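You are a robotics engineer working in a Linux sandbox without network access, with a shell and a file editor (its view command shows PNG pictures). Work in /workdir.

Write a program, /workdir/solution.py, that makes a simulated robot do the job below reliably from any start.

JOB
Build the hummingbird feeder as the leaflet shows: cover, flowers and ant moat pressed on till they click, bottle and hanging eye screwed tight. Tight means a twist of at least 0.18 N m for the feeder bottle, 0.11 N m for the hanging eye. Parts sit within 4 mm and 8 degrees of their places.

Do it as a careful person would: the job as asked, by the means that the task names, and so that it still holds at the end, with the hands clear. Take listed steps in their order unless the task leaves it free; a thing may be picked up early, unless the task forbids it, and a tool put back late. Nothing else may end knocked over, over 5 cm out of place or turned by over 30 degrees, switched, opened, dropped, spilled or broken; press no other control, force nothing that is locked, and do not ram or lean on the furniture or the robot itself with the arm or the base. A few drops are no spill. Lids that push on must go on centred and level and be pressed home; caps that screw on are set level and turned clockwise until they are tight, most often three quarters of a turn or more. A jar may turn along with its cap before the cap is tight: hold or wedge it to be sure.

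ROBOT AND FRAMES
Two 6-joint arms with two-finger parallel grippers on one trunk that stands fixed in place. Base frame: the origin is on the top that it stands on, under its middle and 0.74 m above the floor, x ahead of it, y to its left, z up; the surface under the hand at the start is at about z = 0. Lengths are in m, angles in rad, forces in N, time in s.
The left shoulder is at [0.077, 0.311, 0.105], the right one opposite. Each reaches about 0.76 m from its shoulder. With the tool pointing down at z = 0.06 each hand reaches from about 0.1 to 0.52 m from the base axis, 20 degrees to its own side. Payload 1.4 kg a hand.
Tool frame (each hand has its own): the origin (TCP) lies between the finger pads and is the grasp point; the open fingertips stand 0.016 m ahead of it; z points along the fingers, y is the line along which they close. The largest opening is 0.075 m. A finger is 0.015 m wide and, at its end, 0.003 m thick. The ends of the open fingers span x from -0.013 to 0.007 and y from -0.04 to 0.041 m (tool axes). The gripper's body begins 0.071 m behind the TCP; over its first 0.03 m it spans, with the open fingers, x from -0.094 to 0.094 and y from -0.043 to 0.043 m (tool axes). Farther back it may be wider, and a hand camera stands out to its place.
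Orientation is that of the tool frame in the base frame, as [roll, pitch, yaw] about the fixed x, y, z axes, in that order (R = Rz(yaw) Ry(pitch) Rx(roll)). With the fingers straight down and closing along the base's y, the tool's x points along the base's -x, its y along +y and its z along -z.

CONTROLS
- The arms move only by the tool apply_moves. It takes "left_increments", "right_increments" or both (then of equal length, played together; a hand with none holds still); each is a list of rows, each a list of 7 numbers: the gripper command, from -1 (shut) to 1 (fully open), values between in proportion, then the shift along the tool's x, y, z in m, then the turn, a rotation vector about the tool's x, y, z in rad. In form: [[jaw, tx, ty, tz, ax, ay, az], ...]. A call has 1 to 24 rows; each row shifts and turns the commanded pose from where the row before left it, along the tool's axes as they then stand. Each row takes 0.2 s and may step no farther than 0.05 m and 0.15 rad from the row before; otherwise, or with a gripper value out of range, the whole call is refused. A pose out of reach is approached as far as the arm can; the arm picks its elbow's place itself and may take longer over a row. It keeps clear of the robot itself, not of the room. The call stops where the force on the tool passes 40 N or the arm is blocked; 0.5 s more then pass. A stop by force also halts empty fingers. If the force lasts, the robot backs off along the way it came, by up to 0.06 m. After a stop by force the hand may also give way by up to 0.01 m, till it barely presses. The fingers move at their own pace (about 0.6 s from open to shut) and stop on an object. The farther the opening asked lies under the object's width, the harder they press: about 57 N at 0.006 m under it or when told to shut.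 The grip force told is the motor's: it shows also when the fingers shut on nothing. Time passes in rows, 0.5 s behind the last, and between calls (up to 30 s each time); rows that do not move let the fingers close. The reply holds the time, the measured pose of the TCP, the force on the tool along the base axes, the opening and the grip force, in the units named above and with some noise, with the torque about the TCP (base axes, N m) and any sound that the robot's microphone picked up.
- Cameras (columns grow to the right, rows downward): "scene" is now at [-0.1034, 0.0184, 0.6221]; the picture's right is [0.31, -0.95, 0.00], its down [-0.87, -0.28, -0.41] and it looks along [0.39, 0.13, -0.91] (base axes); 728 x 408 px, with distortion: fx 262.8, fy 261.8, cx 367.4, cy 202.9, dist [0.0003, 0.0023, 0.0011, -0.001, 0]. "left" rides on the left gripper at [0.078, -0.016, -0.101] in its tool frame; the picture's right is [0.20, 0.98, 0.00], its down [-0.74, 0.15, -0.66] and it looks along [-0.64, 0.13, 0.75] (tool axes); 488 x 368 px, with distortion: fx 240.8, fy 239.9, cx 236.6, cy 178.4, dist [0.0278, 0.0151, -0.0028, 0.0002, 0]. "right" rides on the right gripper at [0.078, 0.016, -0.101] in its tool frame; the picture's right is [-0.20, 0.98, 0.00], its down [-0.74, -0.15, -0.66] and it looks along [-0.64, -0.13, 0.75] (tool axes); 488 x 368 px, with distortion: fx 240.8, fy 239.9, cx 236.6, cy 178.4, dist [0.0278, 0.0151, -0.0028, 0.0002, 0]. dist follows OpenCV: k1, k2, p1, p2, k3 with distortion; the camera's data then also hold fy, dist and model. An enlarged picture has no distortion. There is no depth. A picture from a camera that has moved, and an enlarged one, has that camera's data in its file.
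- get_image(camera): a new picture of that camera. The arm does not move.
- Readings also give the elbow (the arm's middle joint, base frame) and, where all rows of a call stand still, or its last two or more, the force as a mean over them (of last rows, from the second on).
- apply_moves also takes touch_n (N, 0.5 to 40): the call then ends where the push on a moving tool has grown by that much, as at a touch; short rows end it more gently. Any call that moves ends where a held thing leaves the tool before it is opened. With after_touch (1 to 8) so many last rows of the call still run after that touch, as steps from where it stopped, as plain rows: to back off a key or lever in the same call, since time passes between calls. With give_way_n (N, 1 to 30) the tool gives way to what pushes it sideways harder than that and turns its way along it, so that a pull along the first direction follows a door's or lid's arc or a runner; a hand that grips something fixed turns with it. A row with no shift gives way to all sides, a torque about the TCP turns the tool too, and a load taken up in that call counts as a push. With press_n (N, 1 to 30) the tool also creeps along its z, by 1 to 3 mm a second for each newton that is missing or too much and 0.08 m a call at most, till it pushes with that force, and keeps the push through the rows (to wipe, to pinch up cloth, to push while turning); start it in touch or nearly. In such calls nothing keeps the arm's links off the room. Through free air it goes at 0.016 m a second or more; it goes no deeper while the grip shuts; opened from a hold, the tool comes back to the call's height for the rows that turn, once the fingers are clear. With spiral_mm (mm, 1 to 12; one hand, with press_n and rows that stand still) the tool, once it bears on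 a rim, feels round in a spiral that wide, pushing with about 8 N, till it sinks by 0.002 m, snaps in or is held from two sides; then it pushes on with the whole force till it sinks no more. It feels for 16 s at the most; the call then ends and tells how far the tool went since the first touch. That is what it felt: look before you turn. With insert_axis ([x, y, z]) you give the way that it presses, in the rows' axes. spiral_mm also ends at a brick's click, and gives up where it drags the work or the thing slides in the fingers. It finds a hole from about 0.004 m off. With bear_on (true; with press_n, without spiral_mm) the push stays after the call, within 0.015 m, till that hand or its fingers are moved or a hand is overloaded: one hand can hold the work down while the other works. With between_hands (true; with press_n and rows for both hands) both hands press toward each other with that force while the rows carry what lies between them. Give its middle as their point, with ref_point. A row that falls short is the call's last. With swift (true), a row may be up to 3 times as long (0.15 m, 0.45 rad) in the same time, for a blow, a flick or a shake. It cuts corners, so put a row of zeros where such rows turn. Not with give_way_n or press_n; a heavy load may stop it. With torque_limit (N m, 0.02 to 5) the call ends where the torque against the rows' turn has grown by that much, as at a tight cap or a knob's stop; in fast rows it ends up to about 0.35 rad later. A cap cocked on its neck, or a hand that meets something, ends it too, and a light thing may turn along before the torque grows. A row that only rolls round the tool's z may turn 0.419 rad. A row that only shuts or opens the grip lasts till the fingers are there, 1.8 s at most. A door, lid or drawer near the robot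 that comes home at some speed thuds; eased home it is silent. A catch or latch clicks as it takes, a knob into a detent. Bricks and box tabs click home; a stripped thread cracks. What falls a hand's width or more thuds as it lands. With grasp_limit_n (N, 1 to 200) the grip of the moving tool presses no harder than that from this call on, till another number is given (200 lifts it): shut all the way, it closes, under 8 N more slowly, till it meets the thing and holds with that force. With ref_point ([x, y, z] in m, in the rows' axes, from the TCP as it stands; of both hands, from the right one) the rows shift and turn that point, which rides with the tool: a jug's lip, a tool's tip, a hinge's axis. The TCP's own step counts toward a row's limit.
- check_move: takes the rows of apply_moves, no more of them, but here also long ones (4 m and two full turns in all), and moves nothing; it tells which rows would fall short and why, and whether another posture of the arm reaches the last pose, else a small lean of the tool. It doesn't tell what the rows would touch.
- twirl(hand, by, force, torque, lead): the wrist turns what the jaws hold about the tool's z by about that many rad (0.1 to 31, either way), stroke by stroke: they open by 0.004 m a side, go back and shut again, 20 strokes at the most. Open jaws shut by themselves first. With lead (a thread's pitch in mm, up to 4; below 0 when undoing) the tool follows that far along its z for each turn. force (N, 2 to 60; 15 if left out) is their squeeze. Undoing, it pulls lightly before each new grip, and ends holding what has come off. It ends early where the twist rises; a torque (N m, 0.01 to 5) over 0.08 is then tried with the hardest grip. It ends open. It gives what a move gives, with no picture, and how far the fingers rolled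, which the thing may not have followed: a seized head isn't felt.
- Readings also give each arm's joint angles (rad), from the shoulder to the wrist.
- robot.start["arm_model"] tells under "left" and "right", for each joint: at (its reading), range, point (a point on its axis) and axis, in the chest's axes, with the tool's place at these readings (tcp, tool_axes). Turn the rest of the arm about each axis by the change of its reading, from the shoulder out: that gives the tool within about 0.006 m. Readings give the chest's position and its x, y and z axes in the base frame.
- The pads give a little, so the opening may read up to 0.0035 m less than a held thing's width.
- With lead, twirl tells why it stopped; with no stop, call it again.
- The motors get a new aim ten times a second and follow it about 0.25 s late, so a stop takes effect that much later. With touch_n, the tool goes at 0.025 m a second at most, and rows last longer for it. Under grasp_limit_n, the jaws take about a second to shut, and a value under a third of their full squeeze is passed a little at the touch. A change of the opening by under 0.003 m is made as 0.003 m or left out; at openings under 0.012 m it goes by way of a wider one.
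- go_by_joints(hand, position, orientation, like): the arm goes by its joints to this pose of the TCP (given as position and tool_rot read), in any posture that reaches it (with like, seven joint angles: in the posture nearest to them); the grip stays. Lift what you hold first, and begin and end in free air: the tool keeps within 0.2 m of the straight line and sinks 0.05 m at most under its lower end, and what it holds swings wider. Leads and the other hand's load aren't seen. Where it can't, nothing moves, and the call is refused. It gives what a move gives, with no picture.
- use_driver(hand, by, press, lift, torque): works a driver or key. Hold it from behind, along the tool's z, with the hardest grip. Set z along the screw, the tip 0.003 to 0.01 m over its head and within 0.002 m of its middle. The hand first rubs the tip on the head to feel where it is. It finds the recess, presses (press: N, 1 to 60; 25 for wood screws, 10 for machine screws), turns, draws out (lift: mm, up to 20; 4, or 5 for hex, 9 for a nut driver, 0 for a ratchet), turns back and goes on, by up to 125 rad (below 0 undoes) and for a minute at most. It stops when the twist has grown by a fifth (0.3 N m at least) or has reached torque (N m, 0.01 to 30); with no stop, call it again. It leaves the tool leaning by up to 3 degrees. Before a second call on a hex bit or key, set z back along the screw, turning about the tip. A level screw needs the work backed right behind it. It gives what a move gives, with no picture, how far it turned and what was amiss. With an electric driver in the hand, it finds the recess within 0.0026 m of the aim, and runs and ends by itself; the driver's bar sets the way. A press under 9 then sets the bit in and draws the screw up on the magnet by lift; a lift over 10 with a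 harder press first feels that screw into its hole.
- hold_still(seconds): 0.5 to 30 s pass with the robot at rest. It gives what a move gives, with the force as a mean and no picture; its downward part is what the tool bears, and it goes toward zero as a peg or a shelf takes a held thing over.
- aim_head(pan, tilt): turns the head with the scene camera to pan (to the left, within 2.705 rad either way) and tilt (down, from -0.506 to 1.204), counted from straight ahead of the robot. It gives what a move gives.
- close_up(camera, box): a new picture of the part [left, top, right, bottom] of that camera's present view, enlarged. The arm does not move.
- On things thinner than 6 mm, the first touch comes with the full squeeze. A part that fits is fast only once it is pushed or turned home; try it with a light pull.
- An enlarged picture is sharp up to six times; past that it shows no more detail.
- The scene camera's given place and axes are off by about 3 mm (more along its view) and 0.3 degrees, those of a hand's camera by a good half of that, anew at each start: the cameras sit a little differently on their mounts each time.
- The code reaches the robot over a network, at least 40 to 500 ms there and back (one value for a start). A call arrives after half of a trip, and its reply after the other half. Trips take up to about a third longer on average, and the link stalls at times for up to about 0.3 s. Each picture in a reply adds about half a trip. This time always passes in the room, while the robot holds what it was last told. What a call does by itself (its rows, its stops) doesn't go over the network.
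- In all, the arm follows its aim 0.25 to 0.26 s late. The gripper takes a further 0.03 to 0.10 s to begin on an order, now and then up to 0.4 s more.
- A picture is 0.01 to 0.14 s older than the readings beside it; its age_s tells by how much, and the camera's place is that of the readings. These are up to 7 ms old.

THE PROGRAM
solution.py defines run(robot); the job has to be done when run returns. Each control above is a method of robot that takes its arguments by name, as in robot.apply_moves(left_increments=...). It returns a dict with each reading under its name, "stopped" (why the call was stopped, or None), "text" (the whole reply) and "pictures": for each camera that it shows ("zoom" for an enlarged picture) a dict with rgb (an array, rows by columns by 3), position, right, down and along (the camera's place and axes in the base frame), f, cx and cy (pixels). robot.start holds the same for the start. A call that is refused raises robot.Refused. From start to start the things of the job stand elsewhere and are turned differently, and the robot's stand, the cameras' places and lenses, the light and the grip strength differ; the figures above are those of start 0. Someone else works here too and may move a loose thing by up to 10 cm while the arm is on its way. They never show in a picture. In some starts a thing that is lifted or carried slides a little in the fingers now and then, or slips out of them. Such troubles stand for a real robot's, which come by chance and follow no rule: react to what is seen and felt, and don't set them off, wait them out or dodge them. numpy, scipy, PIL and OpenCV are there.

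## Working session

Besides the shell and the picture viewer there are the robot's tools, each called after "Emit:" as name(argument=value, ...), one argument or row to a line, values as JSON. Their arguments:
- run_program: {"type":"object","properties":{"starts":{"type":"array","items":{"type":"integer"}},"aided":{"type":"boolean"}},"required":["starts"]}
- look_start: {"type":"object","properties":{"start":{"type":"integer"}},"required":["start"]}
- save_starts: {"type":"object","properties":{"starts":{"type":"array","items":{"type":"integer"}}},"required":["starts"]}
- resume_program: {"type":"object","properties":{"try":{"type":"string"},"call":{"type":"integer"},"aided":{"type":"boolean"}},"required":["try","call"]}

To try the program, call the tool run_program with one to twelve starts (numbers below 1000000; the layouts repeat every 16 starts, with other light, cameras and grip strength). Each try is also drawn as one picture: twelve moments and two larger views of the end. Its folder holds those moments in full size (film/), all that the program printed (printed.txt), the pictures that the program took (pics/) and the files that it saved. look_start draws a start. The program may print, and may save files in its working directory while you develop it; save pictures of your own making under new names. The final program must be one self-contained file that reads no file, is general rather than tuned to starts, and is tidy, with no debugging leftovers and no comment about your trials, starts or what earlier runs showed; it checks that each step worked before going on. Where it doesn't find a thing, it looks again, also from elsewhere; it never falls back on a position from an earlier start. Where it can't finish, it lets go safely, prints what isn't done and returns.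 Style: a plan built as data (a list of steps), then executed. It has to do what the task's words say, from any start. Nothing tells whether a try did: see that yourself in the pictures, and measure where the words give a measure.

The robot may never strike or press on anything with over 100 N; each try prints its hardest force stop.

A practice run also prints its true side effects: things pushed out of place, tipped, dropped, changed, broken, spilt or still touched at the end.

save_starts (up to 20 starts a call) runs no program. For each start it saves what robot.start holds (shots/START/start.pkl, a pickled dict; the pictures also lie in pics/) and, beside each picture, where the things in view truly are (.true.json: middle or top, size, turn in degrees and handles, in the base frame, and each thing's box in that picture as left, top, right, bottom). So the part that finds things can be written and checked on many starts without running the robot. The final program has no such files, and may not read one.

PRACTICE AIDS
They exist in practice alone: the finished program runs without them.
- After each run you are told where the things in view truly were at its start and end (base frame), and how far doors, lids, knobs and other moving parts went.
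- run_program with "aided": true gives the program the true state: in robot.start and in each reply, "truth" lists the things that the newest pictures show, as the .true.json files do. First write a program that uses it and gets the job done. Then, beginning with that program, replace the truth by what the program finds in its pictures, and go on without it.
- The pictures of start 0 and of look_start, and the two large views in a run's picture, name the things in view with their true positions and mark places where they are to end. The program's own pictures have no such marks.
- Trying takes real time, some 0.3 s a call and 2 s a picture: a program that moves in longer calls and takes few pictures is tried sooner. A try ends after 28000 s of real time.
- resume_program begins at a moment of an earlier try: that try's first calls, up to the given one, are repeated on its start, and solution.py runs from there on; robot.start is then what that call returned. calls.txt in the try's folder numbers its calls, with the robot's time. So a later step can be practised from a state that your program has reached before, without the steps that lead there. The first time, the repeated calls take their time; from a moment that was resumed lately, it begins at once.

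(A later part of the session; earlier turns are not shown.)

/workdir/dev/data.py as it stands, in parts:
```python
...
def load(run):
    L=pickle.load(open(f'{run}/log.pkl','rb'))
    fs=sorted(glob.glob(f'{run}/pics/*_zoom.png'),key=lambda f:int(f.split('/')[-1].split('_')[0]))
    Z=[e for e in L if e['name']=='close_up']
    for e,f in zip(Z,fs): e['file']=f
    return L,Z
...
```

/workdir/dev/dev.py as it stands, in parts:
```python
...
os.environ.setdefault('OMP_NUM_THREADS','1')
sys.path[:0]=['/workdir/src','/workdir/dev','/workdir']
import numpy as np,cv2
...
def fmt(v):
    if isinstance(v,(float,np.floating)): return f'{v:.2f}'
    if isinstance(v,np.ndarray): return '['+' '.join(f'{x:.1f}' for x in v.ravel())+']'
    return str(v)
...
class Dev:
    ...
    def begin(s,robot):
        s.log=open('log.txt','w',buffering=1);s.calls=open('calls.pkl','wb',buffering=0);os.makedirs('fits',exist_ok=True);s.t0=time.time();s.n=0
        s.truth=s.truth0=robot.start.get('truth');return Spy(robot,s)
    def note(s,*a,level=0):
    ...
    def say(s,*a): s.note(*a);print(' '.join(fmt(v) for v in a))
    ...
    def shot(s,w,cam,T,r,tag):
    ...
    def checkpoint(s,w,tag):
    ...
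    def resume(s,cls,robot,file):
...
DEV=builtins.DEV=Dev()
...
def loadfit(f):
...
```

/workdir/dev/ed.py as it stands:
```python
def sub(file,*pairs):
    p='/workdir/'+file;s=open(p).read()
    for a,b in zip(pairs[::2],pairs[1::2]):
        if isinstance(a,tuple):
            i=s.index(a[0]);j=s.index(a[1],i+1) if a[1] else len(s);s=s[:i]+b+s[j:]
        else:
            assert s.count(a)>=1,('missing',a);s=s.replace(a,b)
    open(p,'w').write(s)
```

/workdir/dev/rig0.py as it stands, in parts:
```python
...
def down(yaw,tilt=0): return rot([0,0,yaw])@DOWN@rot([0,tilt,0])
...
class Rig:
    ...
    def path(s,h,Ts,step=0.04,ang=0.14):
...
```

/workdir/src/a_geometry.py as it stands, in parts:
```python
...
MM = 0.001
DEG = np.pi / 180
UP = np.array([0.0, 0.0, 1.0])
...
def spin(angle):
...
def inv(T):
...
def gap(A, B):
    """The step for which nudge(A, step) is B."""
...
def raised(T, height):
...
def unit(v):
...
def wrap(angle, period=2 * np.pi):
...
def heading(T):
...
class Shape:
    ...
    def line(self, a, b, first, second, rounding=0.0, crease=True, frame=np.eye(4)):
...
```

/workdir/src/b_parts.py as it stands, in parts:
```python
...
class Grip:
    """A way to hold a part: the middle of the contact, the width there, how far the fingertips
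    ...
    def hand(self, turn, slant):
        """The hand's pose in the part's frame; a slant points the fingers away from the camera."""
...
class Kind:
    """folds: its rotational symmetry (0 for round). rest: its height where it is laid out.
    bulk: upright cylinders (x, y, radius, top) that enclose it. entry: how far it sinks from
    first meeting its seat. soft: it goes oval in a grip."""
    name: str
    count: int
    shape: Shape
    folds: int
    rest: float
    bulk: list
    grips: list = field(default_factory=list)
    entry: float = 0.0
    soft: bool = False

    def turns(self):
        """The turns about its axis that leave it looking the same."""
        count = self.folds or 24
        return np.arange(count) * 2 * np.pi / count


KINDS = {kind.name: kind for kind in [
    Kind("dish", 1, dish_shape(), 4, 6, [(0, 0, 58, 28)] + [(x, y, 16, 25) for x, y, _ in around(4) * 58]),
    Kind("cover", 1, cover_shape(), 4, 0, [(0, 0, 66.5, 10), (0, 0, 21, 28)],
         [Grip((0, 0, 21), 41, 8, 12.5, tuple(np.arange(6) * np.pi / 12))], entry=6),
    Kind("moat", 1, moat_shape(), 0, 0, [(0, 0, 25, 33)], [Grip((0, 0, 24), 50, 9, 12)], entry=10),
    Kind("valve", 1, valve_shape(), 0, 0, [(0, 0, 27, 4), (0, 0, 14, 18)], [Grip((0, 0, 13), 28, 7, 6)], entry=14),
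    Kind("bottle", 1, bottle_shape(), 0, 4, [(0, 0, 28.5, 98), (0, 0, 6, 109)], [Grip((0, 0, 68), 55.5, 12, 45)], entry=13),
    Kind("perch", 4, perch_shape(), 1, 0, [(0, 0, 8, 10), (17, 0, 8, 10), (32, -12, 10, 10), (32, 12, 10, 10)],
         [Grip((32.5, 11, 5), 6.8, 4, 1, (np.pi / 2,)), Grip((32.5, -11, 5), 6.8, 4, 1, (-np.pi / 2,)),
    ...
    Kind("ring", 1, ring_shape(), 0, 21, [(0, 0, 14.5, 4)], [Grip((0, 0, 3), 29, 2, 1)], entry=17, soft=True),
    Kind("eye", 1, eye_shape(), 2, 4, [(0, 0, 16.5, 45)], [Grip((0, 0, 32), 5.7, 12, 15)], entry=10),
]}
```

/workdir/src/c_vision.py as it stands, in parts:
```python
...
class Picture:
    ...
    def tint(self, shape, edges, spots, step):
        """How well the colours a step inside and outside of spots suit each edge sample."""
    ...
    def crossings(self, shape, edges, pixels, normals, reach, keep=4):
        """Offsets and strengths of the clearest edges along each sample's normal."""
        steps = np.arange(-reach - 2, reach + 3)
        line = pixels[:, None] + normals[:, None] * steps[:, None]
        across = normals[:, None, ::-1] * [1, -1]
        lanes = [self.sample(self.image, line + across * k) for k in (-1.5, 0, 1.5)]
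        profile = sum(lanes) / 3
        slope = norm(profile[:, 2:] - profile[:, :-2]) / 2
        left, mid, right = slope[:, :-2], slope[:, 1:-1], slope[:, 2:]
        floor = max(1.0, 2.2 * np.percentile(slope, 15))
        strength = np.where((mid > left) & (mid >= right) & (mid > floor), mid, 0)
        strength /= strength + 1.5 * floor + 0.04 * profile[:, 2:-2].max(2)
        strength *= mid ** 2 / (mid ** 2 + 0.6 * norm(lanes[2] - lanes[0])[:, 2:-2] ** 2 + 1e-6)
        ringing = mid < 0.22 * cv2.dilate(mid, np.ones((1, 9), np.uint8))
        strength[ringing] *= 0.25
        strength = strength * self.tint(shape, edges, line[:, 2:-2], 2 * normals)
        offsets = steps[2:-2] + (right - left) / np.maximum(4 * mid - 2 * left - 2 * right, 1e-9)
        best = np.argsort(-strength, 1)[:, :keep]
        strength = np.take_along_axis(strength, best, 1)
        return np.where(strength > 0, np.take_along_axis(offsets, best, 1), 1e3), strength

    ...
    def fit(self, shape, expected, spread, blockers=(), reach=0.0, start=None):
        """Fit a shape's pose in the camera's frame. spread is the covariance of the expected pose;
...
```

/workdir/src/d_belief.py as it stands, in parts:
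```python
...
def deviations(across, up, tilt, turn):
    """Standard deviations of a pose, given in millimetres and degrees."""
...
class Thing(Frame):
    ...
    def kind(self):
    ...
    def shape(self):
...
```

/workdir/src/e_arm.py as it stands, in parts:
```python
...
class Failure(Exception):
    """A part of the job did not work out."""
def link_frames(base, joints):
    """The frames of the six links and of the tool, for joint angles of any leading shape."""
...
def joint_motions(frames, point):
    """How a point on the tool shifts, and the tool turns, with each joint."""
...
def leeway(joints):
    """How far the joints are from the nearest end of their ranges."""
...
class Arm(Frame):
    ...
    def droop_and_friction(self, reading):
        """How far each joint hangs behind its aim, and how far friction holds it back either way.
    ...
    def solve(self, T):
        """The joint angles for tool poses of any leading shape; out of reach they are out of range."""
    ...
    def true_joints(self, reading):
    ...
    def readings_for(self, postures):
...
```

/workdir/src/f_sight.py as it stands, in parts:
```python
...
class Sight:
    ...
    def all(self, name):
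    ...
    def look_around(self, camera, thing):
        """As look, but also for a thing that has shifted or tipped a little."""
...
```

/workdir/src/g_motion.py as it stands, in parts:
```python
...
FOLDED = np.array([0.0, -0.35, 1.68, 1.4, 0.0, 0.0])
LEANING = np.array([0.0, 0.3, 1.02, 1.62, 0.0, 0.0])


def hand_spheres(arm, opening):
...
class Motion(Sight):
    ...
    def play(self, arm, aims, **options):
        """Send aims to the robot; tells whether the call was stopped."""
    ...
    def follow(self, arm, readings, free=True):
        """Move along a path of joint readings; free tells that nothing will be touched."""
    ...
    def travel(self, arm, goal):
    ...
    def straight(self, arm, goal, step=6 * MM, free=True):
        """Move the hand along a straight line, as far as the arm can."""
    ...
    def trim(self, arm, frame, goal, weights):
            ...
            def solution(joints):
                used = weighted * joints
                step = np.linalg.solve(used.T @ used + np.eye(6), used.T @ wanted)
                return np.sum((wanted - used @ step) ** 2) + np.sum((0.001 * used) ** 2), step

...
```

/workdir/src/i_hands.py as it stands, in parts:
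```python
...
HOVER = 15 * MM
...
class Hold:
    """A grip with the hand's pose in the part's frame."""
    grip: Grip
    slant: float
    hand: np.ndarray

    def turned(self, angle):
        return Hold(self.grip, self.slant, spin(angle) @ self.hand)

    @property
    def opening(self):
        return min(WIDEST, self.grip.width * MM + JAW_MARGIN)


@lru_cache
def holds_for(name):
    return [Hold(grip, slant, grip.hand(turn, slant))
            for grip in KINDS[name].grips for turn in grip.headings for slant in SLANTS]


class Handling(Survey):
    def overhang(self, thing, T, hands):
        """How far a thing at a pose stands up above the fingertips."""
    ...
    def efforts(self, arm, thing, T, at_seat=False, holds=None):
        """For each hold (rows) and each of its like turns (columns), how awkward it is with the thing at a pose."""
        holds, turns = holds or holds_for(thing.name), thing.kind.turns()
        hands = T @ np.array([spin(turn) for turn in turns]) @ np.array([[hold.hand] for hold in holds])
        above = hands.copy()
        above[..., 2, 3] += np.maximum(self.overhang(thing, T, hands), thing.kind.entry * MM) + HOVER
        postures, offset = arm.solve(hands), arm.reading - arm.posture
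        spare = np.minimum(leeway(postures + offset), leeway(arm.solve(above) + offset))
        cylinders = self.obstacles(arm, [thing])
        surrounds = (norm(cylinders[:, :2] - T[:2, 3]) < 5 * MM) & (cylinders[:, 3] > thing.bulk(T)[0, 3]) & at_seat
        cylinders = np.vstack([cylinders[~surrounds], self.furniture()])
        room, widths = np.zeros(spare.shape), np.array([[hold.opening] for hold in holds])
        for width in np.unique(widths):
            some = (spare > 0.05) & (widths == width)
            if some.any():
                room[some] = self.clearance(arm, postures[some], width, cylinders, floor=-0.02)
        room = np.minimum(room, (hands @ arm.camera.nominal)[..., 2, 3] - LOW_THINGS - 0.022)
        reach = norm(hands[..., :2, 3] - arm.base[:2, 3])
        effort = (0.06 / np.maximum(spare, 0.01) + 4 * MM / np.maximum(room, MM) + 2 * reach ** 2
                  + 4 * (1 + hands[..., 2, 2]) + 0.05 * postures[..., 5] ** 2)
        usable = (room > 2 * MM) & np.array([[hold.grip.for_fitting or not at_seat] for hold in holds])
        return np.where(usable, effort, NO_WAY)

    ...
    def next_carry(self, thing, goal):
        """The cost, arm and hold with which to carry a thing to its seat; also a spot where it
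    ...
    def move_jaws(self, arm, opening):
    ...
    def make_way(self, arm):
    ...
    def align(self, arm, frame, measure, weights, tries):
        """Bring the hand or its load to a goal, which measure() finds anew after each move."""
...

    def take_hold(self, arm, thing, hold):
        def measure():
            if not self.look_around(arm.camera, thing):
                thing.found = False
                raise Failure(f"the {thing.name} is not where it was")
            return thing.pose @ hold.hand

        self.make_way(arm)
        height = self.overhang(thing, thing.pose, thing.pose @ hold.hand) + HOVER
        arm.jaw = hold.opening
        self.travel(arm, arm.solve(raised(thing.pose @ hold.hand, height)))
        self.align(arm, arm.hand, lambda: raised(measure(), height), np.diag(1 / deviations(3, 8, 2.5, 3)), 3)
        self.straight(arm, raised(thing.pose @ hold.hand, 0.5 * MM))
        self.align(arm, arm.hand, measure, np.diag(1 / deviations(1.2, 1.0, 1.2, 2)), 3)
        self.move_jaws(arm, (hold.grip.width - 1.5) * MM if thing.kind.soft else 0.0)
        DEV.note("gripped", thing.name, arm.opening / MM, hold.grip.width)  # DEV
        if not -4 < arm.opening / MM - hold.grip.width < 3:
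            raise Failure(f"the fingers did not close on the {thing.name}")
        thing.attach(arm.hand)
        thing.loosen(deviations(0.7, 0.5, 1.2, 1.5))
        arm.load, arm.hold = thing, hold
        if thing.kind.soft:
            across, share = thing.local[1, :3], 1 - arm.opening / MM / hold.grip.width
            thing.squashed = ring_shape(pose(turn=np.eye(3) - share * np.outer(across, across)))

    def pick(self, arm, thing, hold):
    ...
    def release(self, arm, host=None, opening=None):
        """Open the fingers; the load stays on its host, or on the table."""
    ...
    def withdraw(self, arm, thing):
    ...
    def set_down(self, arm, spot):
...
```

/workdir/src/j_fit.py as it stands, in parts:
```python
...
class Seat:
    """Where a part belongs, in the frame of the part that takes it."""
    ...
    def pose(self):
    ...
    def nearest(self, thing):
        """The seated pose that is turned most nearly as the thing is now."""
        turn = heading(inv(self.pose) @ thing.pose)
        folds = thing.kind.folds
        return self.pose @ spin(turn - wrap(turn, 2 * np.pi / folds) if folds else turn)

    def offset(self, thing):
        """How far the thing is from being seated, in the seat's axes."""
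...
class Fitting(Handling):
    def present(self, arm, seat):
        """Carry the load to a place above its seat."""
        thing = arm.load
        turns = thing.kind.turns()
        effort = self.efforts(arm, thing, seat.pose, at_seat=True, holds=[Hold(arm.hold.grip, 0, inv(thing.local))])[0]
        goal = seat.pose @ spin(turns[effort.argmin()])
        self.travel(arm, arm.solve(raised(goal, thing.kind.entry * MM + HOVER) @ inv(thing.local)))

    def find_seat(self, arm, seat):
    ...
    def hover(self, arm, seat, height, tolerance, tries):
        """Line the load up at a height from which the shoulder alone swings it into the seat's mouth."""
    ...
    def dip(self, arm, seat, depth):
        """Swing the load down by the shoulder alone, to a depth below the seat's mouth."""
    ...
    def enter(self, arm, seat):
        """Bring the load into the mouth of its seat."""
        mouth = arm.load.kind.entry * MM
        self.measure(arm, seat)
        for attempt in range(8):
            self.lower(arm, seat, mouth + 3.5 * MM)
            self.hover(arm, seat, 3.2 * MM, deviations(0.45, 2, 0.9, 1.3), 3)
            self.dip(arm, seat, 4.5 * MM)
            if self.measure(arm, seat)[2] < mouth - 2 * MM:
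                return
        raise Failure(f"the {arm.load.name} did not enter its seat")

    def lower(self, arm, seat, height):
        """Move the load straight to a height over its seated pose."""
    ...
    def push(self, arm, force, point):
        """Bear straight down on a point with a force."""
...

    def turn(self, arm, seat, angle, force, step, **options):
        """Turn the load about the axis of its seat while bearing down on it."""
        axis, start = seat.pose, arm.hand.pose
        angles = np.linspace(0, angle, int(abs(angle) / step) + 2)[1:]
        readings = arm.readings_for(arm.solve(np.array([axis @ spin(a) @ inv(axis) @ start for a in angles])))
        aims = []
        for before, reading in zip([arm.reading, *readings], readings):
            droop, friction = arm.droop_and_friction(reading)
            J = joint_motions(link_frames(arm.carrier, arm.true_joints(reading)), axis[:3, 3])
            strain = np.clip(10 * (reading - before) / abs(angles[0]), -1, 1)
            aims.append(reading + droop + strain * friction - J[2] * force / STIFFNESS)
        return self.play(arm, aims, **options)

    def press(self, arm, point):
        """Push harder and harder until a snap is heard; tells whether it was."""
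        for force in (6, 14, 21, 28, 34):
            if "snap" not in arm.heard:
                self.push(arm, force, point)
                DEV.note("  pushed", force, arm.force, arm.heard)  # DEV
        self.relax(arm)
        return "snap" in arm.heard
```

```bash
cd /workdir && cat > tmp/e.py <<'E'
import sys;sys.path.insert(0,'/workdir/dev')
from ed import sub
sub('src/g_motion.py','np.sum((0.001 * used) ** 2)','np.sum((JERKINESS * used) ** 2)',
 'LEANING = np.array([0.0, 0.3, 1.02, 1.62, 0.0, 0.0])\n','LEANING = np.array([0.0, 0.3, 1.02, 1.62, 0.0, 0.0])\nJERKINESS = np.array([1.0, 1.8, 2.2, 1.0, 1.0, 3.0]) / 1000  # how far a joint misses a small step (rad)\n')
sub('src/b_parts.py','''    first meeting its seat. soft: it goes oval in a grip."""''','''    first meeting its seat. pitch: that of its thread. soft: it goes oval in a grip."""''',
 '    soft: bool = False\n','    pitch: float = 0.0\n    soft: bool = False\n',
 '[(0, 0, 28.5, 98), (0, 0, 6, 109)], [Grip((0, 0, 68), 55.5, 12, 45)], entry=13),','[(0, 0, 28.5, 98), (0, 0, 6, 109)],\n         [Grip((0, 0, 68), 55.5, 12, 45)], entry=15, pitch=3),',
 '[(0, 0, 16.5, 45)], [Grip((0, 0, 32), 5.7, 12, 15)], entry=10),','[(0, 0, 16.5, 45)],\n         [Grip((0, 0, 32), 5.7, 12, 15), Grip((0, 0, 28.5), 32, 7, 15, (np.pi / 2,), False)], entry=10, pitch=2),')
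sub('src/j_fit.py',('    def turn(self','    def press('),'',
 'deviations(0.45, 2, 0.9, 1.3), 3)','deviations(0.4 if attempt else 0.6, 2, 0.9, 1.3 if arm.load.kind.folds else 8), 3)')
open('/workdir/src/k_screw.py','w').write('''from j_fit import *  # BUILD


# --------------------------------------------------------------------------------------
# Screwing
# --------------------------------------------------------------------------------------

BEARING_DOWN = 9.0  # newtons, while turning


class Screwing(Fitting):
    def orbit(self, seat, hand, angles, pitch=0.0):
        """The poses of a hand that goes round the axis of a seat, along a thread."""
        axis = seat.pose
        return np.array([axis @ pose(UP * pitch * a / (2 * np.pi), UP * a) @ inv(axis) @ hand for a in angles])

    def scope(self, arm, seat, hand, way):
        """How far a hand can go round a seat, anticlockwise (1) or clockwise (-1)."""
        angles = np.arange(0, 4.4, 0.05)
        spare = leeway(arm.solve(self.orbit(seat, hand, way * angles)) + arm.reading - arm.posture)
        return angles[np.cumprod(spare > min(0.1, spare[0] - 0.005)) > 0][-1]

    def turn(self, arm, seat, start, angles, **options):
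        """Turn the hand clockwise through angles, counted from its starting pose, while it bears down."""
        hands = self.orbit(seat, start, [angles[0] + 0.05, *angles], arm.load.kind.pitch * MM)
        readings, aims = arm.readings_for(arm.solve(hands)), []
        for before, reading in zip(readings, readings[1:]):
            droop, friction = arm.droop_and_friction(reading)
            J = joint_motions(link_frames(arm.carrier, arm.true_joints(reading)), seat.pose[:3, 3])
            strain = np.clip(10 * unit(reading - before), -1, 1)
            aims.append(reading + droop + strain * friction - J[2] * BEARING_DOWN / STIFFNESS)
        return self.play(arm, aims, **options)

    def stroke(self, arm, seat, twist):
        """Turn the load as far as the arm can: briskly while the thread has far to go, and then
        bit by bit. Tells whether it has become tight."""
        thing = arm.load
        start = arm.hand.pose
        self.push(arm, BEARING_DOWN - 3, seat.pose[:3, 3])
        free_run = (self.measure(arm, seat)[2] / MM - 1.0) / thing.kind.pitch * 2 * np.pi
        start = arm.hand.pose
        scope = self.scope(arm, seat, start, -1)
        DEV.note("stroke", scope, free_run)  # DEV
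        if min(scope, free_run) > 0.2:
            self.turn(arm, seat, start, -np.arange(0.1, min(scope, free_run) + 0.01, 0.1), torque_limit=0.4)
        stalled = 0
        for _ in range(120):
            turned = wrap(heading(start @ inv(arm.hand.pose)) - 2) + 2
            DEV.note("  turned", turned * 1000, arm.moment * 100, arm.force, seat.offset(thing)[:3] / MM, (arm.aim - arm.reading) * 1000, level=1)  # DEV
            stalled = stalled + 1 if arm.moment[2] > twist else 0
            if stalled == 2 or turned > scope - 0.08 and not stalled:
                break
            self.turn(arm, seat, start, [-turned - 0.065])
        return stalled == 2

    def regrip(self, arm, seat):
        """Let go, swing back as far as the arm can, and take hold again."""
        thing, slant = arm.load, arm.hold.slant
        holds = [hold.turned(turn) for hold in holds_for(thing.name) if hold.slant == slant for turn in thing.kind.turns()]
        self.release(arm, seat.host, max(hold.opening for hold in holds))
        start = arm.hand.pose
        angles = np.array([wrap(heading(thing.pose @ hold.hand @ inv(start)) - 2) + 2 for hold in holds])
        best = np.where(angles < self.scope(arm, seat, start, 1), angles, -9).argmax()
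        hands = self.orbit(seat, thing.pose @ holds[best].hand, -np.arange(0, angles[best], 0.12)[::-1])
        self.follow(arm, arm.readings_for(arm.solve(hands)))
        self.find_seat(arm, seat)
        self.close_on(arm, thing, holds[best])

    def screw(self, arm, seat, twist):
        for _ in range(50):
            if self.stroke(arm, seat, twist):
                return True
            self.regrip(arm, seat)
        return False
''')
sub('src/i_hands.py',('    def take_hold(','        self.move_jaws(arm, (hold'),'''    def locate(self, arm, thing):
        if not self.look_around(arm.camera, thing):
            thing.found = False
            raise Failure(f"the {thing.name} is not where it was")
        return thing.pose

    def take_hold(self, arm, thing, hold):
        self.make_way(arm)
        height = self.overhang(thing, thing.pose, thing.pose @ hold.hand) + HOVER
        arm.jaw = hold.opening
        self.travel(arm, arm.solve(raised(thing.pose @ hold.hand, height)))
        self.align(arm, arm.hand, lambda: raised(self.locate(arm, thing) @ hold.hand, height),
                   np.diag(1 / deviations(3, 8, 2.5, 3)), 3)
        self.straight(arm, raised(thing.pose @ hold.hand, 0.5 * MM))
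        self.close_on(arm, thing, hold)

    def close_on(self, arm, thing, hold):
        self.align(arm, arm.hand, lambda: self.locate(arm, thing) @ hold.hand,
                   np.diag(1 / deviations(1.2, 1.0 + hold.grip.depth / 12, 1.2, 2 if thing.kind.folds else 6)), 3)
''')
E
python3 tmp/e.py; cat > solution.py <<'E'
import sys;sys.path.insert(0,'/workdir/dev')
from dev import *
from k_screw import *
Z=lambda z,x=0:pose([x*MM,0,z*MM])
def run(robot):
    w=DEV.resume(Screwing,DEV.begin(robot),'/workdir/runs/022_start0/cp_g1.pkl')
    arm=w.arms[0];t=arm.load;cover=w.all('cover')[0];seat=Seat(cover,Z(12.8))
    def done():
        w.release(arm,seat.host,arm.hold.opening);w.withdraw(arm,t)
        w.find_seat(arm,seat);w.look_around(arm.camera,t);o=seat.offset(t);DEV.say('off',o[:3]/MM,o[3:]/DEG,arm.heard);t.fitted=True
    w.screw(arm,seat,0.36);done();DEV.checkpoint(w,'bottle')
    bottle=t;seat=Seat(bottle,Z(97));t=w.all('moat')[0]
    while True:
        c,arm,h,spot=w.next_carry(t,seat.pose);DEV.say(c,arm.name,h.slant,spot);w.pick(arm,t,h)
        if spot is None:break
        w.set_down(arm,spot)
    w.present(arm,seat);arm.heard=''
    w.hover(arm,seat,HOVER,deviations(2,8,1,8),2)
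    DEV.shot(w,arm.camera,t.pose[:3,3],0.04,'over');DEV.shot(w,w.scene,t.pose[:3,3],0.04,'over');DEV.checkpoint(w,'overmoat')
    w.enter(arm,seat);w.lower(arm,seat,0);w.measure(arm,seat);w.press(arm,t.pose[:3,3]);w.measure(arm,seat);done();DEV.checkpoint(w,'moat')
    moat=t;seat=Seat(moat,Z(23.5));t=w.all('eye')[0]
    c,arm,h,spot=w.next_carry(t,seat.pose);DEV.say(c,arm.name,h.slant,spot);w.pick(arm,t,h)
    w.present(arm,seat);arm.heard=''
    w.hover(arm,seat,HOVER,deviations(2,8,1,8),2)
    DEV.shot(w,arm.camera,t.pose[:3,3],0.04,'over');DEV.checkpoint(w,'overeye')
    w.lower(arm,seat,13.5*MM);w.hover(arm,seat,3.2*MM,deviations(.4,2,.9,8),3);w.dip(arm,seat,4.5*MM);w.measure(arm,seat);w.push(arm,5,t.pose[:3,3]);w.measure(arm,seat);DEV.checkpoint(w,'ineye')
E
```

```text
(no output)
```

Emit:
resume_program(
  try="022_start0",
  call=1035,
)

```text
start 0: the program crashed; ended at 1473 s after 147 calls; force stops 0; side effects: none; picture: runs/023_start0/film.png
truly, at the start (base frame, m): float valve middle [0.293, 0.004, 0.009], turned -90.0 degrees; perch middle [0.4, -0.011, 0.005], turned 173.0 degrees; perch middle [0.342, -0.076, 0.005], turned 175.0 degrees; perch middle [0.416, -0.151, 0.005], turned -162.0 degrees; perch middle [0.321, -0.217, 0.005], turned 159.0 degrees; sealing ring middle [0.371, 0.363, 0.023], turned -96.0 degrees; feeder cover middle [0.187, -0.142, 0.014], turned -113.0 degrees; flower port middle [0.312, 0.512, 0.016], turned -96.0 degrees; flower port middle [0.306, 0.457, 0.016], turned -96.0 degrees; flower port middle [0.3, 0.403, 0.016], turned -96.0 degrees; flower port middle [0.294, 0.348, 0.016], turned -96.0 degrees; feeder bottle middle [0.384, 0.477, 0.059], turned -96.0 degrees; ant moat middle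 [0.287, -0.311, 0.017], turned -99.0 degrees; hanging eye middle [0.378, 0.422, 0.026], turned -96.0 degrees; parts board middle [0.349, 0.433, 0.011], turned -96.0 degrees; feeder dish middle [0.288, 0.15, 0.02], turned -90.0 degrees
truly, at the end (base frame, m): perch middle [0.367, 0.149, 0.023], turned 0.0 degrees; perch middle [0.209, 0.15, 0.023], turned 180.0 degrees; perch middle [0.287, 0.071, 0.023], turned -90.0 degrees; perch middle [0.288, 0.229, 0.023], turned 90.0 degrees; feeder cover middle [0.288, 0.15, 0.042], turned -92.0 degrees; flower port middle [0.318, 0.179, 0.04], turned 118.0 degrees; flower port middle [0.257, 0.121, 0.04], turned 179.0 degrees; flower port middle [0.259, 0.181, 0.04], turned -62.0 degrees; flower port middle [0.316, 0.119, 0.041], turned -122.0 degrees; feeder bottle middle [0.288, 0.15, 0.097], turned 56.0 degrees; ant moat middle [0.288, 0.15, 0.157], turned 19.0 degrees; hanging eye middle [0.378, 0.422, 0.026], turned -96.0 degrees; parts board middle [0.349, 0.433, 0.011], turned -96.0 degrees; feeder dish middle [0.288, 0.15, 0.02], turned -90.0 degrees; leaflet middle [0.565, 0.195, 0.133], turned -89.0 degrees
off [0.0 0.2 0.2] [-0.1 -0.0 -0.0] 
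2.85 right 0.60 None
off [0.1 0.2 0.4] [0.5 0.1 -0.0] snap
3.90 left 0.70 None
Traceback (most recent call last):
  File "solution.py", line 22, in run
    c,arm,h,spot=w.next_carry(t,seat.pose);DEV.say(c,arm.name,h.slant,spot);w.pick(arm,t,h)
                                                                            ~~~~~~^^^^^^^^^
  File "/workdir/src/i_hands.py", line 152, in pick
    self.take_hold(arm, thing, hold)
    ~~~~~~~~~~~~~~^^^^^^^^^^^^^^^^^^
  File "/workdir/src/i_hands.py", line 135, in take_hold
    self.close_on(arm, thing, hold)
    ~~~~~~~~~~~~~^^^^^^^^^^^^^^^^^^
  File "/workdir/src/i_hands.py", line 138, in close_on
    self.align(arm, arm.hand, lambda: self.locate(arm, thing) @ hold.hand,
    ~~~~~~~~~~^^^^^^^^^^^^^^^^^^^^^^^^^^^^^^^^^^^^^^^^^^^^^^^^^^^^^^^^^^^^
  File "/workdir/src/i_hands.py", line 114, in align
    goal = measure()
  File "/workdir/src/i_hands.py", line 138, in <lambda>
    self.align(arm, arm.hand, lambda: self.locate(arm, thing) @ hold.hand,
                                      ~~~~~~~~~~~^^^^^^^^^^^^
  File "/workdir/src/i_hands.py", line 124, in locate
    raise Failure(f"the {thing.name} is not where it was")
e_arm.Failure: the eye is not where it was
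```

```bash
cd /workdir && grep -v '^ *[0-9]* *[0-9.]* \.' runs/023_start0/log.txt | cut -c1-150 | head -90; grep turned runs/023_start0/log.txt | tail -5
```

```text
1038 1304.7   offset [-0.0 0.3 1.7] [0.3 -0.0 -0.0]
1038 1304.7 stroke 3.85 1.42
1085 1350.0 off [0.0 0.2 0.2] [-0.1 -0.0 -0.0] 
1085 1350.0 CHECKPOINT bottle call 1085
1085 1350.0 2.85 right 0.60 None
1090 1368.2   align [-0.2 -1.9 1.7] [-0.7 0.0 -2.6] [-0.1 -0.6 0.2 -0.3 0.0 -0.9]
1092 1371.2   align [-0.5 -1.6 -0.3] [-0.3 -0.0 0.2] [-0.4 -1.4 -0.2 -0.2 -0.0 0.0]
1094 1372.7   align [-0.6 -1.5 -0.2] [-0.3 -0.0 0.3] [-0.5 -1.2 -0.1 -0.2 -0.0 0.1]
1095 1374.9 gripped moat 48.90 50
1102 1385.4   offset [-0.8 -1.4 22.8] [0.8 -0.2 -0.0]
1102 1385.4   align [-2.6 -1.2 2.2] [1.7 -1.6 0.0] [-1.2 -0.5 0.3 1.5 -1.5 0.0]
1107 1390.4   offset [-0.1 1.0 24.4] [-1.2 -1.3 -0.0]
1107 1390.4   align [-0.1 -1.1 0.6] [-0.1 -0.1 0.0] [-0.0 -0.5 0.1 -0.1 -0.1 0.0]
1109 1390.4 CHECKPOINT overmoat call 1109
1112 1390.4   offset [-0.0 0.7 24.4] [-1.2 -1.3 0.0]
1115 1396.2   offset [-0.1 -0.6 15.4] [-0.4 -0.2 -0.0]
1115 1396.2   align [-0.8 -0.4 -2.2] [0.0 0.2 0.0] [-1.5 -1.0 -1.1 0.3 0.1 0.0]
1125 1404.1   offset [-0.1 0.8 12.2] [0.1 0.1 -0.0]
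1125 1404.1   align [0.6 0.1 1.0] [0.5 -0.2 0.0] [1.1 0.4 0.5 0.4 -0.2 0.0]
1129 1407.7   offset [0.5 0.3 10.0] [0.3 0.2 -0.0]
1132 1411.3   offset [-0.7 0.4 16.2] [-0.5 -0.1 -0.0]
1132 1411.3   align [0.0 0.5 -3.0] [0.1 0.2 0.0] [-0.4 0.6 -1.5 0.5 0.1 0.0]
1143 1420.3   offset [0.1 0.6 13.1] [-0.0 -0.0 0.0]
1143 1420.3   align [0.4 -0.2 0.1] [0.3 -0.1 0.0] [1.1 -0.6 0.1 0.3 -0.1 0.0]
1147 1424.0   offset [1.1 -0.6 8.7] [0.2 0.2 0.0]
1150 1427.6   offset [-0.6 0.5 11.1] [0.2 0.5 -0.0]
1150 1427.6   align [0.2 0.4 2.1] [0.9 -0.3 0.0] [0.9 1.4 1.0 0.7 -0.2 0.0]
1156 1432.8   offset [-0.1 0.3 12.3] [-0.0 0.1 0.0]
1156 1432.8   align [0.1 -0.1 0.9] [0.4 -0.2 0.0] [0.5 -0.1 0.4 0.4 -0.1 0.0]
1159 1435.8   offset [1.2 -0.7 4.0] [0.3 0.8 0.0]
1163 1438.4   offset [1.3 -0.3 1.6] [-0.1 -0.2 -0.0]
1164 1442.0   pushed 6 [2.0 4.2 5.5] 
1165 1444.2   pushed 14 [0.9 1.7 11.1] 
1166 1446.2 !! apply_moves None heard: snap
1166 1446.2   pushed 21 [2.4 4.7 18.5] snap
1170 1450.0   offset [0.6 -0.3 0.8] [-0.3 -0.7 0.0]
1174 1454.7 off [0.1 0.2 0.4] [0.5 0.1 -0.0] snap
1174 1454.7 CHECKPOINT moat call 1174
1174 1454.7 3.90 left 0.70 None
1178 1468.5   align [-2.6 1.0 2.3] [0.9 -0.1 0.1] [-0.9 0.3 0.3 0.3 -0.0 0.0]
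1076 1340.2 .  turned 3202.23 [25.0 31.0 12.0] [-1.1 -0.5 8.1] [0.6 1.7 -0.4] [-10.9 26.6 21.3 18.5 -2.4 16.2]
1077 1341.0 .  turned 3243.49 [23.0 49.0 8.0] [1.1 -0.8 9.4] [0.3 1.8 -0.4] [-9.2 28.2 20.0 22.3 -1.3 29.1]
1078 1341.8 .  turned 3288.96 [4.0 28.0 9.0] [-0.6 0.8 6.6] [0.5 1.7 -0.6] [-9.7 25.5 22.2 18.4 -2.9 24.0]
1079 1342.7 .  turned 3303.08 [27.0 21.0 53.0] [-1.3 -1.0 6.8] [0.8 1.8 -0.5] [-9.8 26.2 22.0 23.2 -3.9 55.8]
1080 1343.5 .  turned 3320.71 [26.0 23.0 48.0] [-1.3 -0.9 6.0] [0.6 1.9 -0.6] [-10.4 26.6 21.3 23.4 -5.2 51.5]
```

```bash
cd /workdir && tail -8 runs/023_start0/log.txt | cut -c1-170; ls runs/023_start0/fits | tail -12; python3 mont.py tmp/b.png 2 0.8 runs/023_start0/fits/1178_eye.jpg runs/023_start0/fits/1180_eye.jpg runs/023_start0/fits/1155_moat.jpg runs/023_start0/fits/1156_bottle.jpg
```

```text
1177 1468.5 ..  follow left [-3.2 -14.0 3.3 10.1 -10.5 -6.0] s [-1.0 1.0 1.0 -1.0 -1.0 -1.0] cB [2.8 -7.7 0.3 -3.4 0.9 -2.0 10.9 21.4 15.4 15.0 11.2 14.7]
1178 1468.5 .look left eye sup 0.62 217 sur 7 d [0.1 -1.7 1.8] [-0.5 -0.1 0.2] at [381.9 420.7 3.2] 0.22
1178 1468.5   align [-2.6 1.0 2.3] [0.9 -0.1 0.1] [-0.9 0.3 0.3 0.3 -0.0 0.0]
1179 1471.6 ..  at left [384.1 417.3 38.3] F [-0.9 0.9 1.2] M [-8.0 5.0 -1.0] w 21.30 strain [-0.6 0.4 0.9 -0.4 -1.1 -0.6]
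1179 1471.6 ..  follow left [0.2 -4.5 5.3 3.1 -6.0 0.1] s [-1.0 1.0 1.0 -1.0 -1.0 -1.0] cB [2.1 -10.6 2.3 -2.1 -1.4 -3.0 11.3 20.4 15.6 13.4 12.6 15.4]
1180 1471.6 .look left eye sup 0.39 218 sur 0 d [-0.1 0.2 0.5] [0.1 -0.1 -0.0] at [381.9 420.7 3.2] 0.22
1181 1471.6 .look left eye sup 0.42 209 sur 0 d [-0.1 0.1 0.7] [-0.2 -0.1 -0.0] at [381.9 420.7 3.2] 0.22
1182 1471.6 .look left eye sup 0.50 191 sur 0 d [-0.1 0.3 -0.6] [-0.2 0.4 -0.1] at [381.9 420.7 3.2] 0.22
1173_bottle.jpg
1173_bottle.pkl
1174_moat.jpg
1174_moat.pkl
1178_eye.jpg
1178_eye.pkl
1180_eye.jpg
1180_eye.pkl
1181_eye.jpg
1181_eye.pkl
1182_eye.jpg
1182_eye.pkl
```

View /workdir/tmp/b.png

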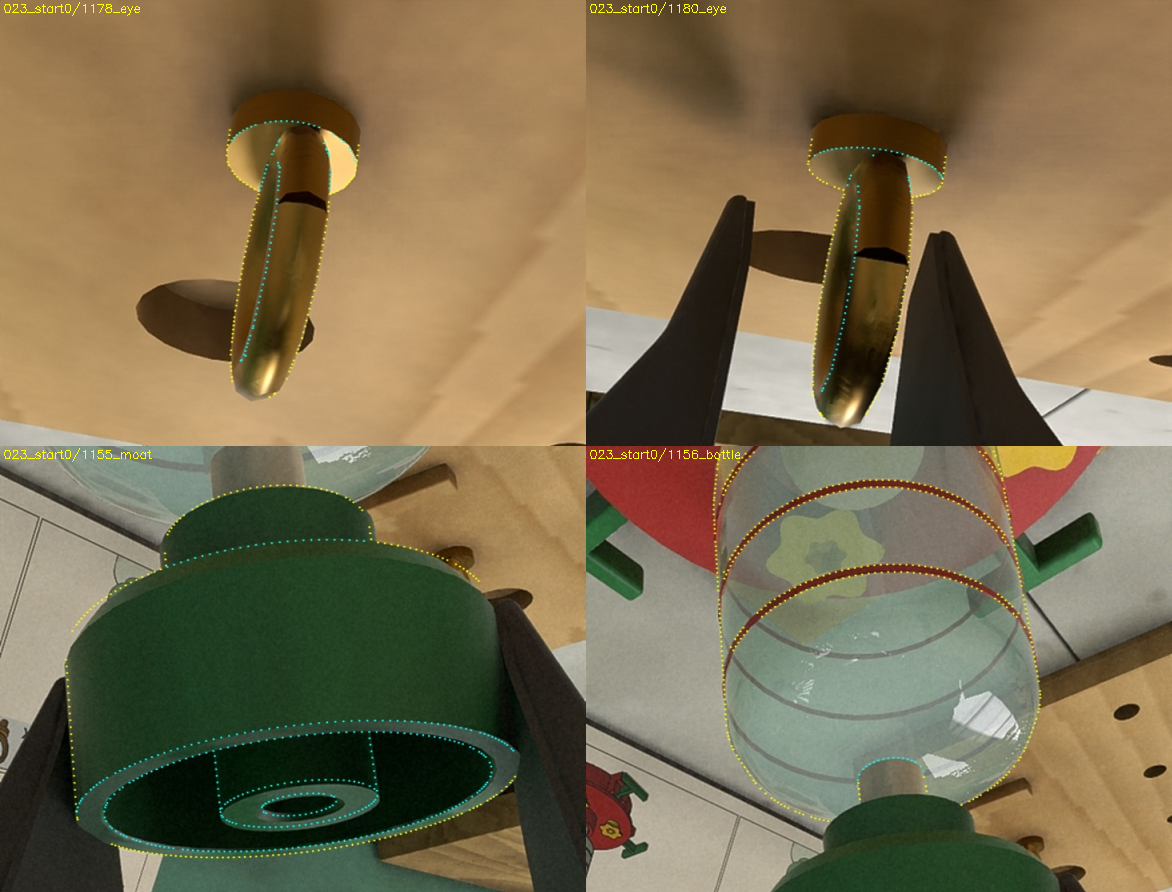

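```bash
cd /workdir && cat > tmp/e.py <<'E'
import sys;sys.path.insert(0,'/workdir/dev')
from ed import sub
sub('src/c_vision.py','''        strength = strength * self.tint(shape, edges, line[:, 2:-2], 2 * normals)
''','''        if shape.colour != "gold":  # polished brass takes on the colours around it
            strength = strength * self.tint(shape, edges, line[:, 2:-2], 2 * normals)
''')
sub('src/b_parts.py','[Grip((0, 0, 24), 50, 9, 12)], entry=10)','[Grip((0, 0, 24), 50, 9, 12)], entry=11.5)')
E
python3 tmp/e.py; cat > tmp/a.py <<'E'
import sys;sys.path.insert(0,'/workdir/dev')
from dev import *
from k_screw import *
import glob
for f in sorted(glob.glob('/workdir/runs/0*/fits/*_eye.pkl')):
    d=loadfit(f);fit=d['P'].fit(KINDS['eye'].shape,d['expected'],np.diag(deviations(2,2,1,1)**2),d['block'],0.004)
    print(f[14:],d['cam'],fmt(d['support']),fmt(fit.support),fit.count,fmt(gap(d['fit'],fit.pose)*1000))
E
python3 tmp/a.py;  cat > solution.py <<'E'
import sys;sys.path.insert(0,'/workdir/dev')
from dev import *
from k_screw import *
Z=lambda z,x=0:pose([x*MM,0,z*MM])
def run(robot):
    w=DEV.resume(Screwing,DEV.begin(robot),'/workdir/runs/023_start0/cp_moat.pkl')
    moat=w.all('moat')[0];seat=Seat(moat,Z(23.5));t=w.all('eye')[0]
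    c,arm,h,spot=w.next_carry(t,seat.pose);DEV.say(c,arm.name,h.slant,spot);w.pick(arm,t,h)
    w.present(arm,seat);arm.heard=''
    w.hover(arm,seat,HOVER,deviations(2,8,1,8),2)
    DEV.shot(w,arm.camera,t.pose[:3,3],0.03,'over');DEV.checkpoint(w,'overeye')
    w.lower(arm,seat,13.5*MM);w.hover(arm,seat,3.2*MM,deviations(.4,2,.9,8),3);w.dip(arm,seat,4.5*MM);w.measure(arm,seat);w.push(arm,5,t.pose[:3,3]);w.measure(arm,seat);DEV.checkpoint(w,'ineye')
E
python3 - <<'E'
import sys;sys.path.insert(0,'/workdir/dev')
from ed import sub
sub('src/j_fit.py','        folds = thing.kind.folds\n','        folds = thing.kind.folds and self.host.kind.folds and thing.kind.folds\n')
E
```

```text
010_start0/fits/0047_eye.pkl scene 0.92 0.93 110 [-0.9 -0.5 2.4 2.4 -3.9 -0.3]
010_start15/fits/0047_eye.pkl scene 0.83 0.83 78 [-0.3 -0.5 1.5 -2.1 3.8 -4.2]
013_start0/fits/0047_eye.pkl scene 0.85 0.86 116 [-1.0 -0.6 2.8 2.8 -2.6 -2.5]
023_start0/fits/1178_eye.pkl left 0.62 0.91 224 [-0.0 0.0 0.1 -2.1 -1.5 -0.8]
023_start0/fits/1180_eye.pkl left 0.39 0.87 222 [-0.0 -0.0 0.3 -5.4 -1.3 0.5]
023_start0/fits/1181_eye.pkl left 0.42 0.85 215 [-0.0 0.0 -0.1 -2.3 0.3 0.1]
023_start0/fits/1182_eye.pkl left 0.50 0.63 187 [-0.7 -2.5 -5.9 3.4 8.3 -36.4]
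```

```bash
cd /workdir && python3 - <<'E'
import sys;sys.path.insert(0,'/workdir/dev')
from ed import sub
sub('src/j_fit.py','''        folds = thing.kind.folds and self.host.kind.folds and thing.kind.folds
        return self.pose @ spin(turn - wrap(turn, 2 * np.pi / folds) if folds else turn)''','''        return self.pose @ spin(turn - wrap(turn, 2 * np.pi / thing.kind.folds) if thing.kind.keyed else turn)''',
'        turns = thing.kind.turns()\n','        turns = thing.kind.turns(at_seat=True)\n','1.3 if arm.load.kind.folds else 8','1.3 if arm.load.kind.keyed else 8')
sub('src/b_parts.py',('    def turns(self)','\n\nKINDS'),'''    @property
    def keyed(self):
        """Whether it matters how it is turned in its seat."""
        return bool(self.folds and not self.pitch)

    def turns(self, at_seat=False):
        """The turns about its axis that make no difference."""
        count = self.folds if self.keyed or self.folds and not at_seat else 24
        return np.arange(count) * 2 * np.pi / count
''')
sub('src/i_hands.py','holds or holds_for(thing.name), thing.kind.turns()','holds or holds_for(thing.name), thing.kind.turns(at_seat)')
E
```

```text
(no output)
```

Emit:
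resume_program(
  try="023_start0",
  call=1174,
)

```text
start 0: the program ran to its end; ended at 1531 s after 66 calls; force stops 0; side effects: bf eye is still touched; picture: runs/024_start0/film.png
truly, at the start (base frame, m): float valve middle [0.293, 0.004, 0.009], turned -90.0 degrees; perch middle [0.4, -0.011, 0.005], turned 173.0 degrees; perch middle [0.342, -0.076, 0.005], turned 175.0 degrees; perch middle [0.416, -0.151, 0.005], turned -162.0 degrees; perch middle [0.321, -0.217, 0.005], turned 159.0 degrees; sealing ring middle [0.371, 0.363, 0.023], turned -96.0 degrees; feeder cover middle [0.187, -0.142, 0.014], turned -113.0 degrees; flower port middle [0.312, 0.512, 0.016], turned -96.0 degrees; flower port middle [0.306, 0.457, 0.016], turned -96.0 degrees; flower port middle [0.3, 0.403, 0.016], turned -96.0 degrees; flower port middle [0.294, 0.348, 0.016], turned -96.0 degrees; feeder bottle middle [0.384, 0.477, 0.059], turned -96.0 degrees; ant moat middle [0.287, -0.311, 0.017], turned -99.0 degrees; hanging eye middle [0.378, 0.422, 0.026], turned -96.0 degrees; parts board middle [0.349, 0.433, 0.011], turned -96.0 degrees; feeder dish middle [0.288, 0.15, 0.02], turned -90.0 degrees
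truly, at the end (base frame, m): perch middle [0.367, 0.15, 0.023], turned 0.0 degrees; perch middle [0.21, 0.149, 0.023], turned -180.0 degrees; perch middle [0.289, 0.071, 0.023], turned -90.0 degrees; perch middle [0.289, 0.228, 0.023], turned 90.0 degrees; feeder cover middle [0.288, 0.15, 0.042], turned -92.0 degrees; flower port middle [0.319, 0.178, 0.04], turned 118.0 degrees; flower port middle [0.258, 0.121, 0.04], turned 179.0 degrees; flower port middle [0.26, 0.18, 0.04], turned -62.0 degrees; flower port middle [0.318, 0.119, 0.041], turned -121.0 degrees; feeder bottle middle [0.288, 0.15, 0.097], turned 56.0 degrees; ant moat middle [0.289, 0.149, 0.157], turned 20.0 degrees; hanging eye middle [0.289, 0.149, 0.192], turned 144.0 degrees; feeder dish middle [0.288, 0.15, 0.02], turned -90.0 degrees; leaflet middle [0.565, 0.195, 0.133], turned -89.0 degrees; parts board middle [0.349, 0.433, 0.011], turned -96.0 degrees
1.98 left 0.40 None
```

```bash
cd /workdir && grep -v '^ *[0-9]* *[0-9.]* \.[. ]' runs/024_start0/log.txt | cut -c1-150 | head -90; cd runs/024_start0/fits; python3 ../../../mont.py /workdir/tmp/b.png 2 0.7 $(ls *.jpg | tail -6 | head -2) $(ls *.jpg | tail -2)
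```

```text
1174    0.0 1.98 left 0.40 None
1178 1467.1 .look left eye sup 0.86 214 sur 4 d [-0.0 -1.2 1.4] [-0.3 0.2 0.1] at [381.8 420.5 3.4] 0.16
1178 1467.1   align [-3.1 0.6 -2.3] [0.2 0.7 0.1] [-1.0 0.2 -0.3 0.1 0.3 0.0]
1180 1470.3 .look left eye sup 0.77 219 sur 11 d [0.1 0.4 1.5] [-0.4 -0.2 0.1] at [381.9 420.7 3.3] 0.39
1180 1470.3   align [-0.4 0.5 1.0] [0.6 -0.2 -0.1] [-0.4 0.4 0.5 0.5 -0.1 -0.0]
1181 1471.9 gripped eye 5.20 5.70
1183 1474.7 .look left eye sup 0.89 185 sur 7 d [-0.5 0.6 0.1] [-3.0 0.5 -0.4] at [10.7 0.2 32.6] 3.19
1186 1482.1 .look left eye sup 0.88 182 sur 1 d [-0.0 -0.0 -0.0] [0.0 0.2 -0.1] at [10.7 0.2 32.6] 0.69
1187 1482.1 .look left moat sup 0.76 666 sur 3 d [-0.3 0.8 0.6] [-0.3 -1.3 0.8] at [0.2 0.1 97.5] 0.21
1187 1482.1   offset [-1.4 0.7 23.3] [-0.3 0.6 -0.0]
1187 1482.1   align [-3.6 1.5 1.7] [-2.1 -3.6 -0.0] [-1.6 0.6 0.2 -1.9 -3.3 -0.0]
1193 1488.7 .look left eye sup 0.86 190 sur 2 d [0.0 0.1 -0.5] [-0.1 0.1 0.0] at [10.8 0.2 32.4] 3.86
1194 1488.7 .look left moat sup 0.75 650 sur 6 d [1.0 0.2 0.1] [-0.2 0.3 -0.2] at [0.2 0.0 97.5] 0.21
1194 1488.7   offset [-4.7 -0.5 25.2] [-0.2 -3.9 0.0]
1194 1488.7   align [-0.2 0.7 -0.2] [0.3 0.2 -0.0] [-0.1 0.4 -0.0 0.3 0.1 -0.0]
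1195 1488.7 CHECKPOINT overeye call 1195
1197 1492.2 .look left eye sup 0.86 185 sur 1 d [-0.0 0.1 -0.3] [-0.1 -0.0 0.0] at [10.8 0.2 32.3] 0.36
1198 1492.2 .look left moat sup 0.73 628 sur 7 d [0.6 0.4 0.1] [-0.1 -0.5 0.3] at [0.2 -0.0 97.4] 0.18
1198 1492.2   offset [-0.0 -0.4 12.3] [-0.2 0.1 -0.0]
1198 1492.2   align [-0.6 0.8 0.9] [-0.4 -0.8 -0.0] [-0.9 1.7 0.4 -0.3 -0.7 -0.0]
1209 1503.4 .look left eye sup 0.86 186 sur 0 d [-0.0 0.0 -0.2] [-0.0 0.0 0.0] at [10.8 0.1 32.3] 0.46
1210 1503.4 .look left moat sup 0.74 626 sur 0 d [0.2 0.1 -0.1] [-0.0 0.5 -0.4] at [0.2 -0.0 97.4] 0.19
1210 1503.4   offset [-0.8 1.4 13.4] [-0.3 0.0 -0.0]
1210 1503.4   align [-0.9 -1.1 -0.2] [-0.2 -0.8 -0.0] [-2.4 -2.7 -0.1 -0.3 -0.9 -0.0]
1221 1514.5 .look left eye sup 0.87 187 sur 1 d [-0.0 0.0 -0.1] [-0.1 0.0 -0.1] at [10.9 0.1 32.2] 0.23
1222 1514.5 .look left moat sup 0.73 628 sur 3 d [0.7 0.3 0.1] [-0.1 -0.3 0.2] at [0.2 -0.1 97.4] 0.20
1222 1514.5   offset [-0.8 0.9 13.3] [-0.0 -0.1 -0.0]
1222 1514.5   align [-0.8 -0.7 -0.1] [-0.3 -0.5 -0.0] [-2.0 -1.6 -0.1 -0.4 -0.6 -0.0]
1233 1525.4 .look left eye sup 0.86 186 sur 0 d [-0.0 -0.0 0.1] [-0.1 0.0 -0.1] at [10.9 0.1 32.3] 0.47
1234 1525.4 .look left moat sup 0.73 628 sur 0 d [-0.0 -0.0 0.0] [-0.1 -0.1 0.2] at [0.2 -0.1 97.4] 0.18
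1234 1525.4   offset [-0.7 0.2 13.3] [-0.3 -0.1 0.0]
1234 1525.4   align [-0.4 0.0 -0.1] [-0.1 -0.7 -0.0] [-1.0 0.1 -0.0 -0.1 -0.8 -0.0]
1236 1528.1 .look left eye sup 0.90 172 sur 17 d [0.0 -0.4 0.3] [1.3 0.1 0.0] at [10.8 0.1 32.4] 1.76
1237 1528.1 .look left moat sup 0.73 627 sur 11 d [-0.1 0.4 0.8] [0.0 0.9 -0.5] at [0.2 -0.1 97.4] 0.18
1237 1528.1   offset [0.6 -0.1 6.3] [-0.5 1.6 0.0]
1239 1530.6 .look left eye sup 0.86 169 sur 16 d [-0.0 -0.4 0.1] [1.3 0.1 0.0] at [10.8 0.1 32.5] 1.79
1240 1530.6 .look left moat sup 0.73 623 sur 2 d [-0.2 -0.1 0.3] [0.1 -0.5 0.3] at [0.2 -0.1 97.4] 0.18
1240 1530.6   offset [0.5 -0.1 6.3] [-0.6 1.6 -0.0]
1240 1530.6 CHECKPOINT ineye call 1240
```

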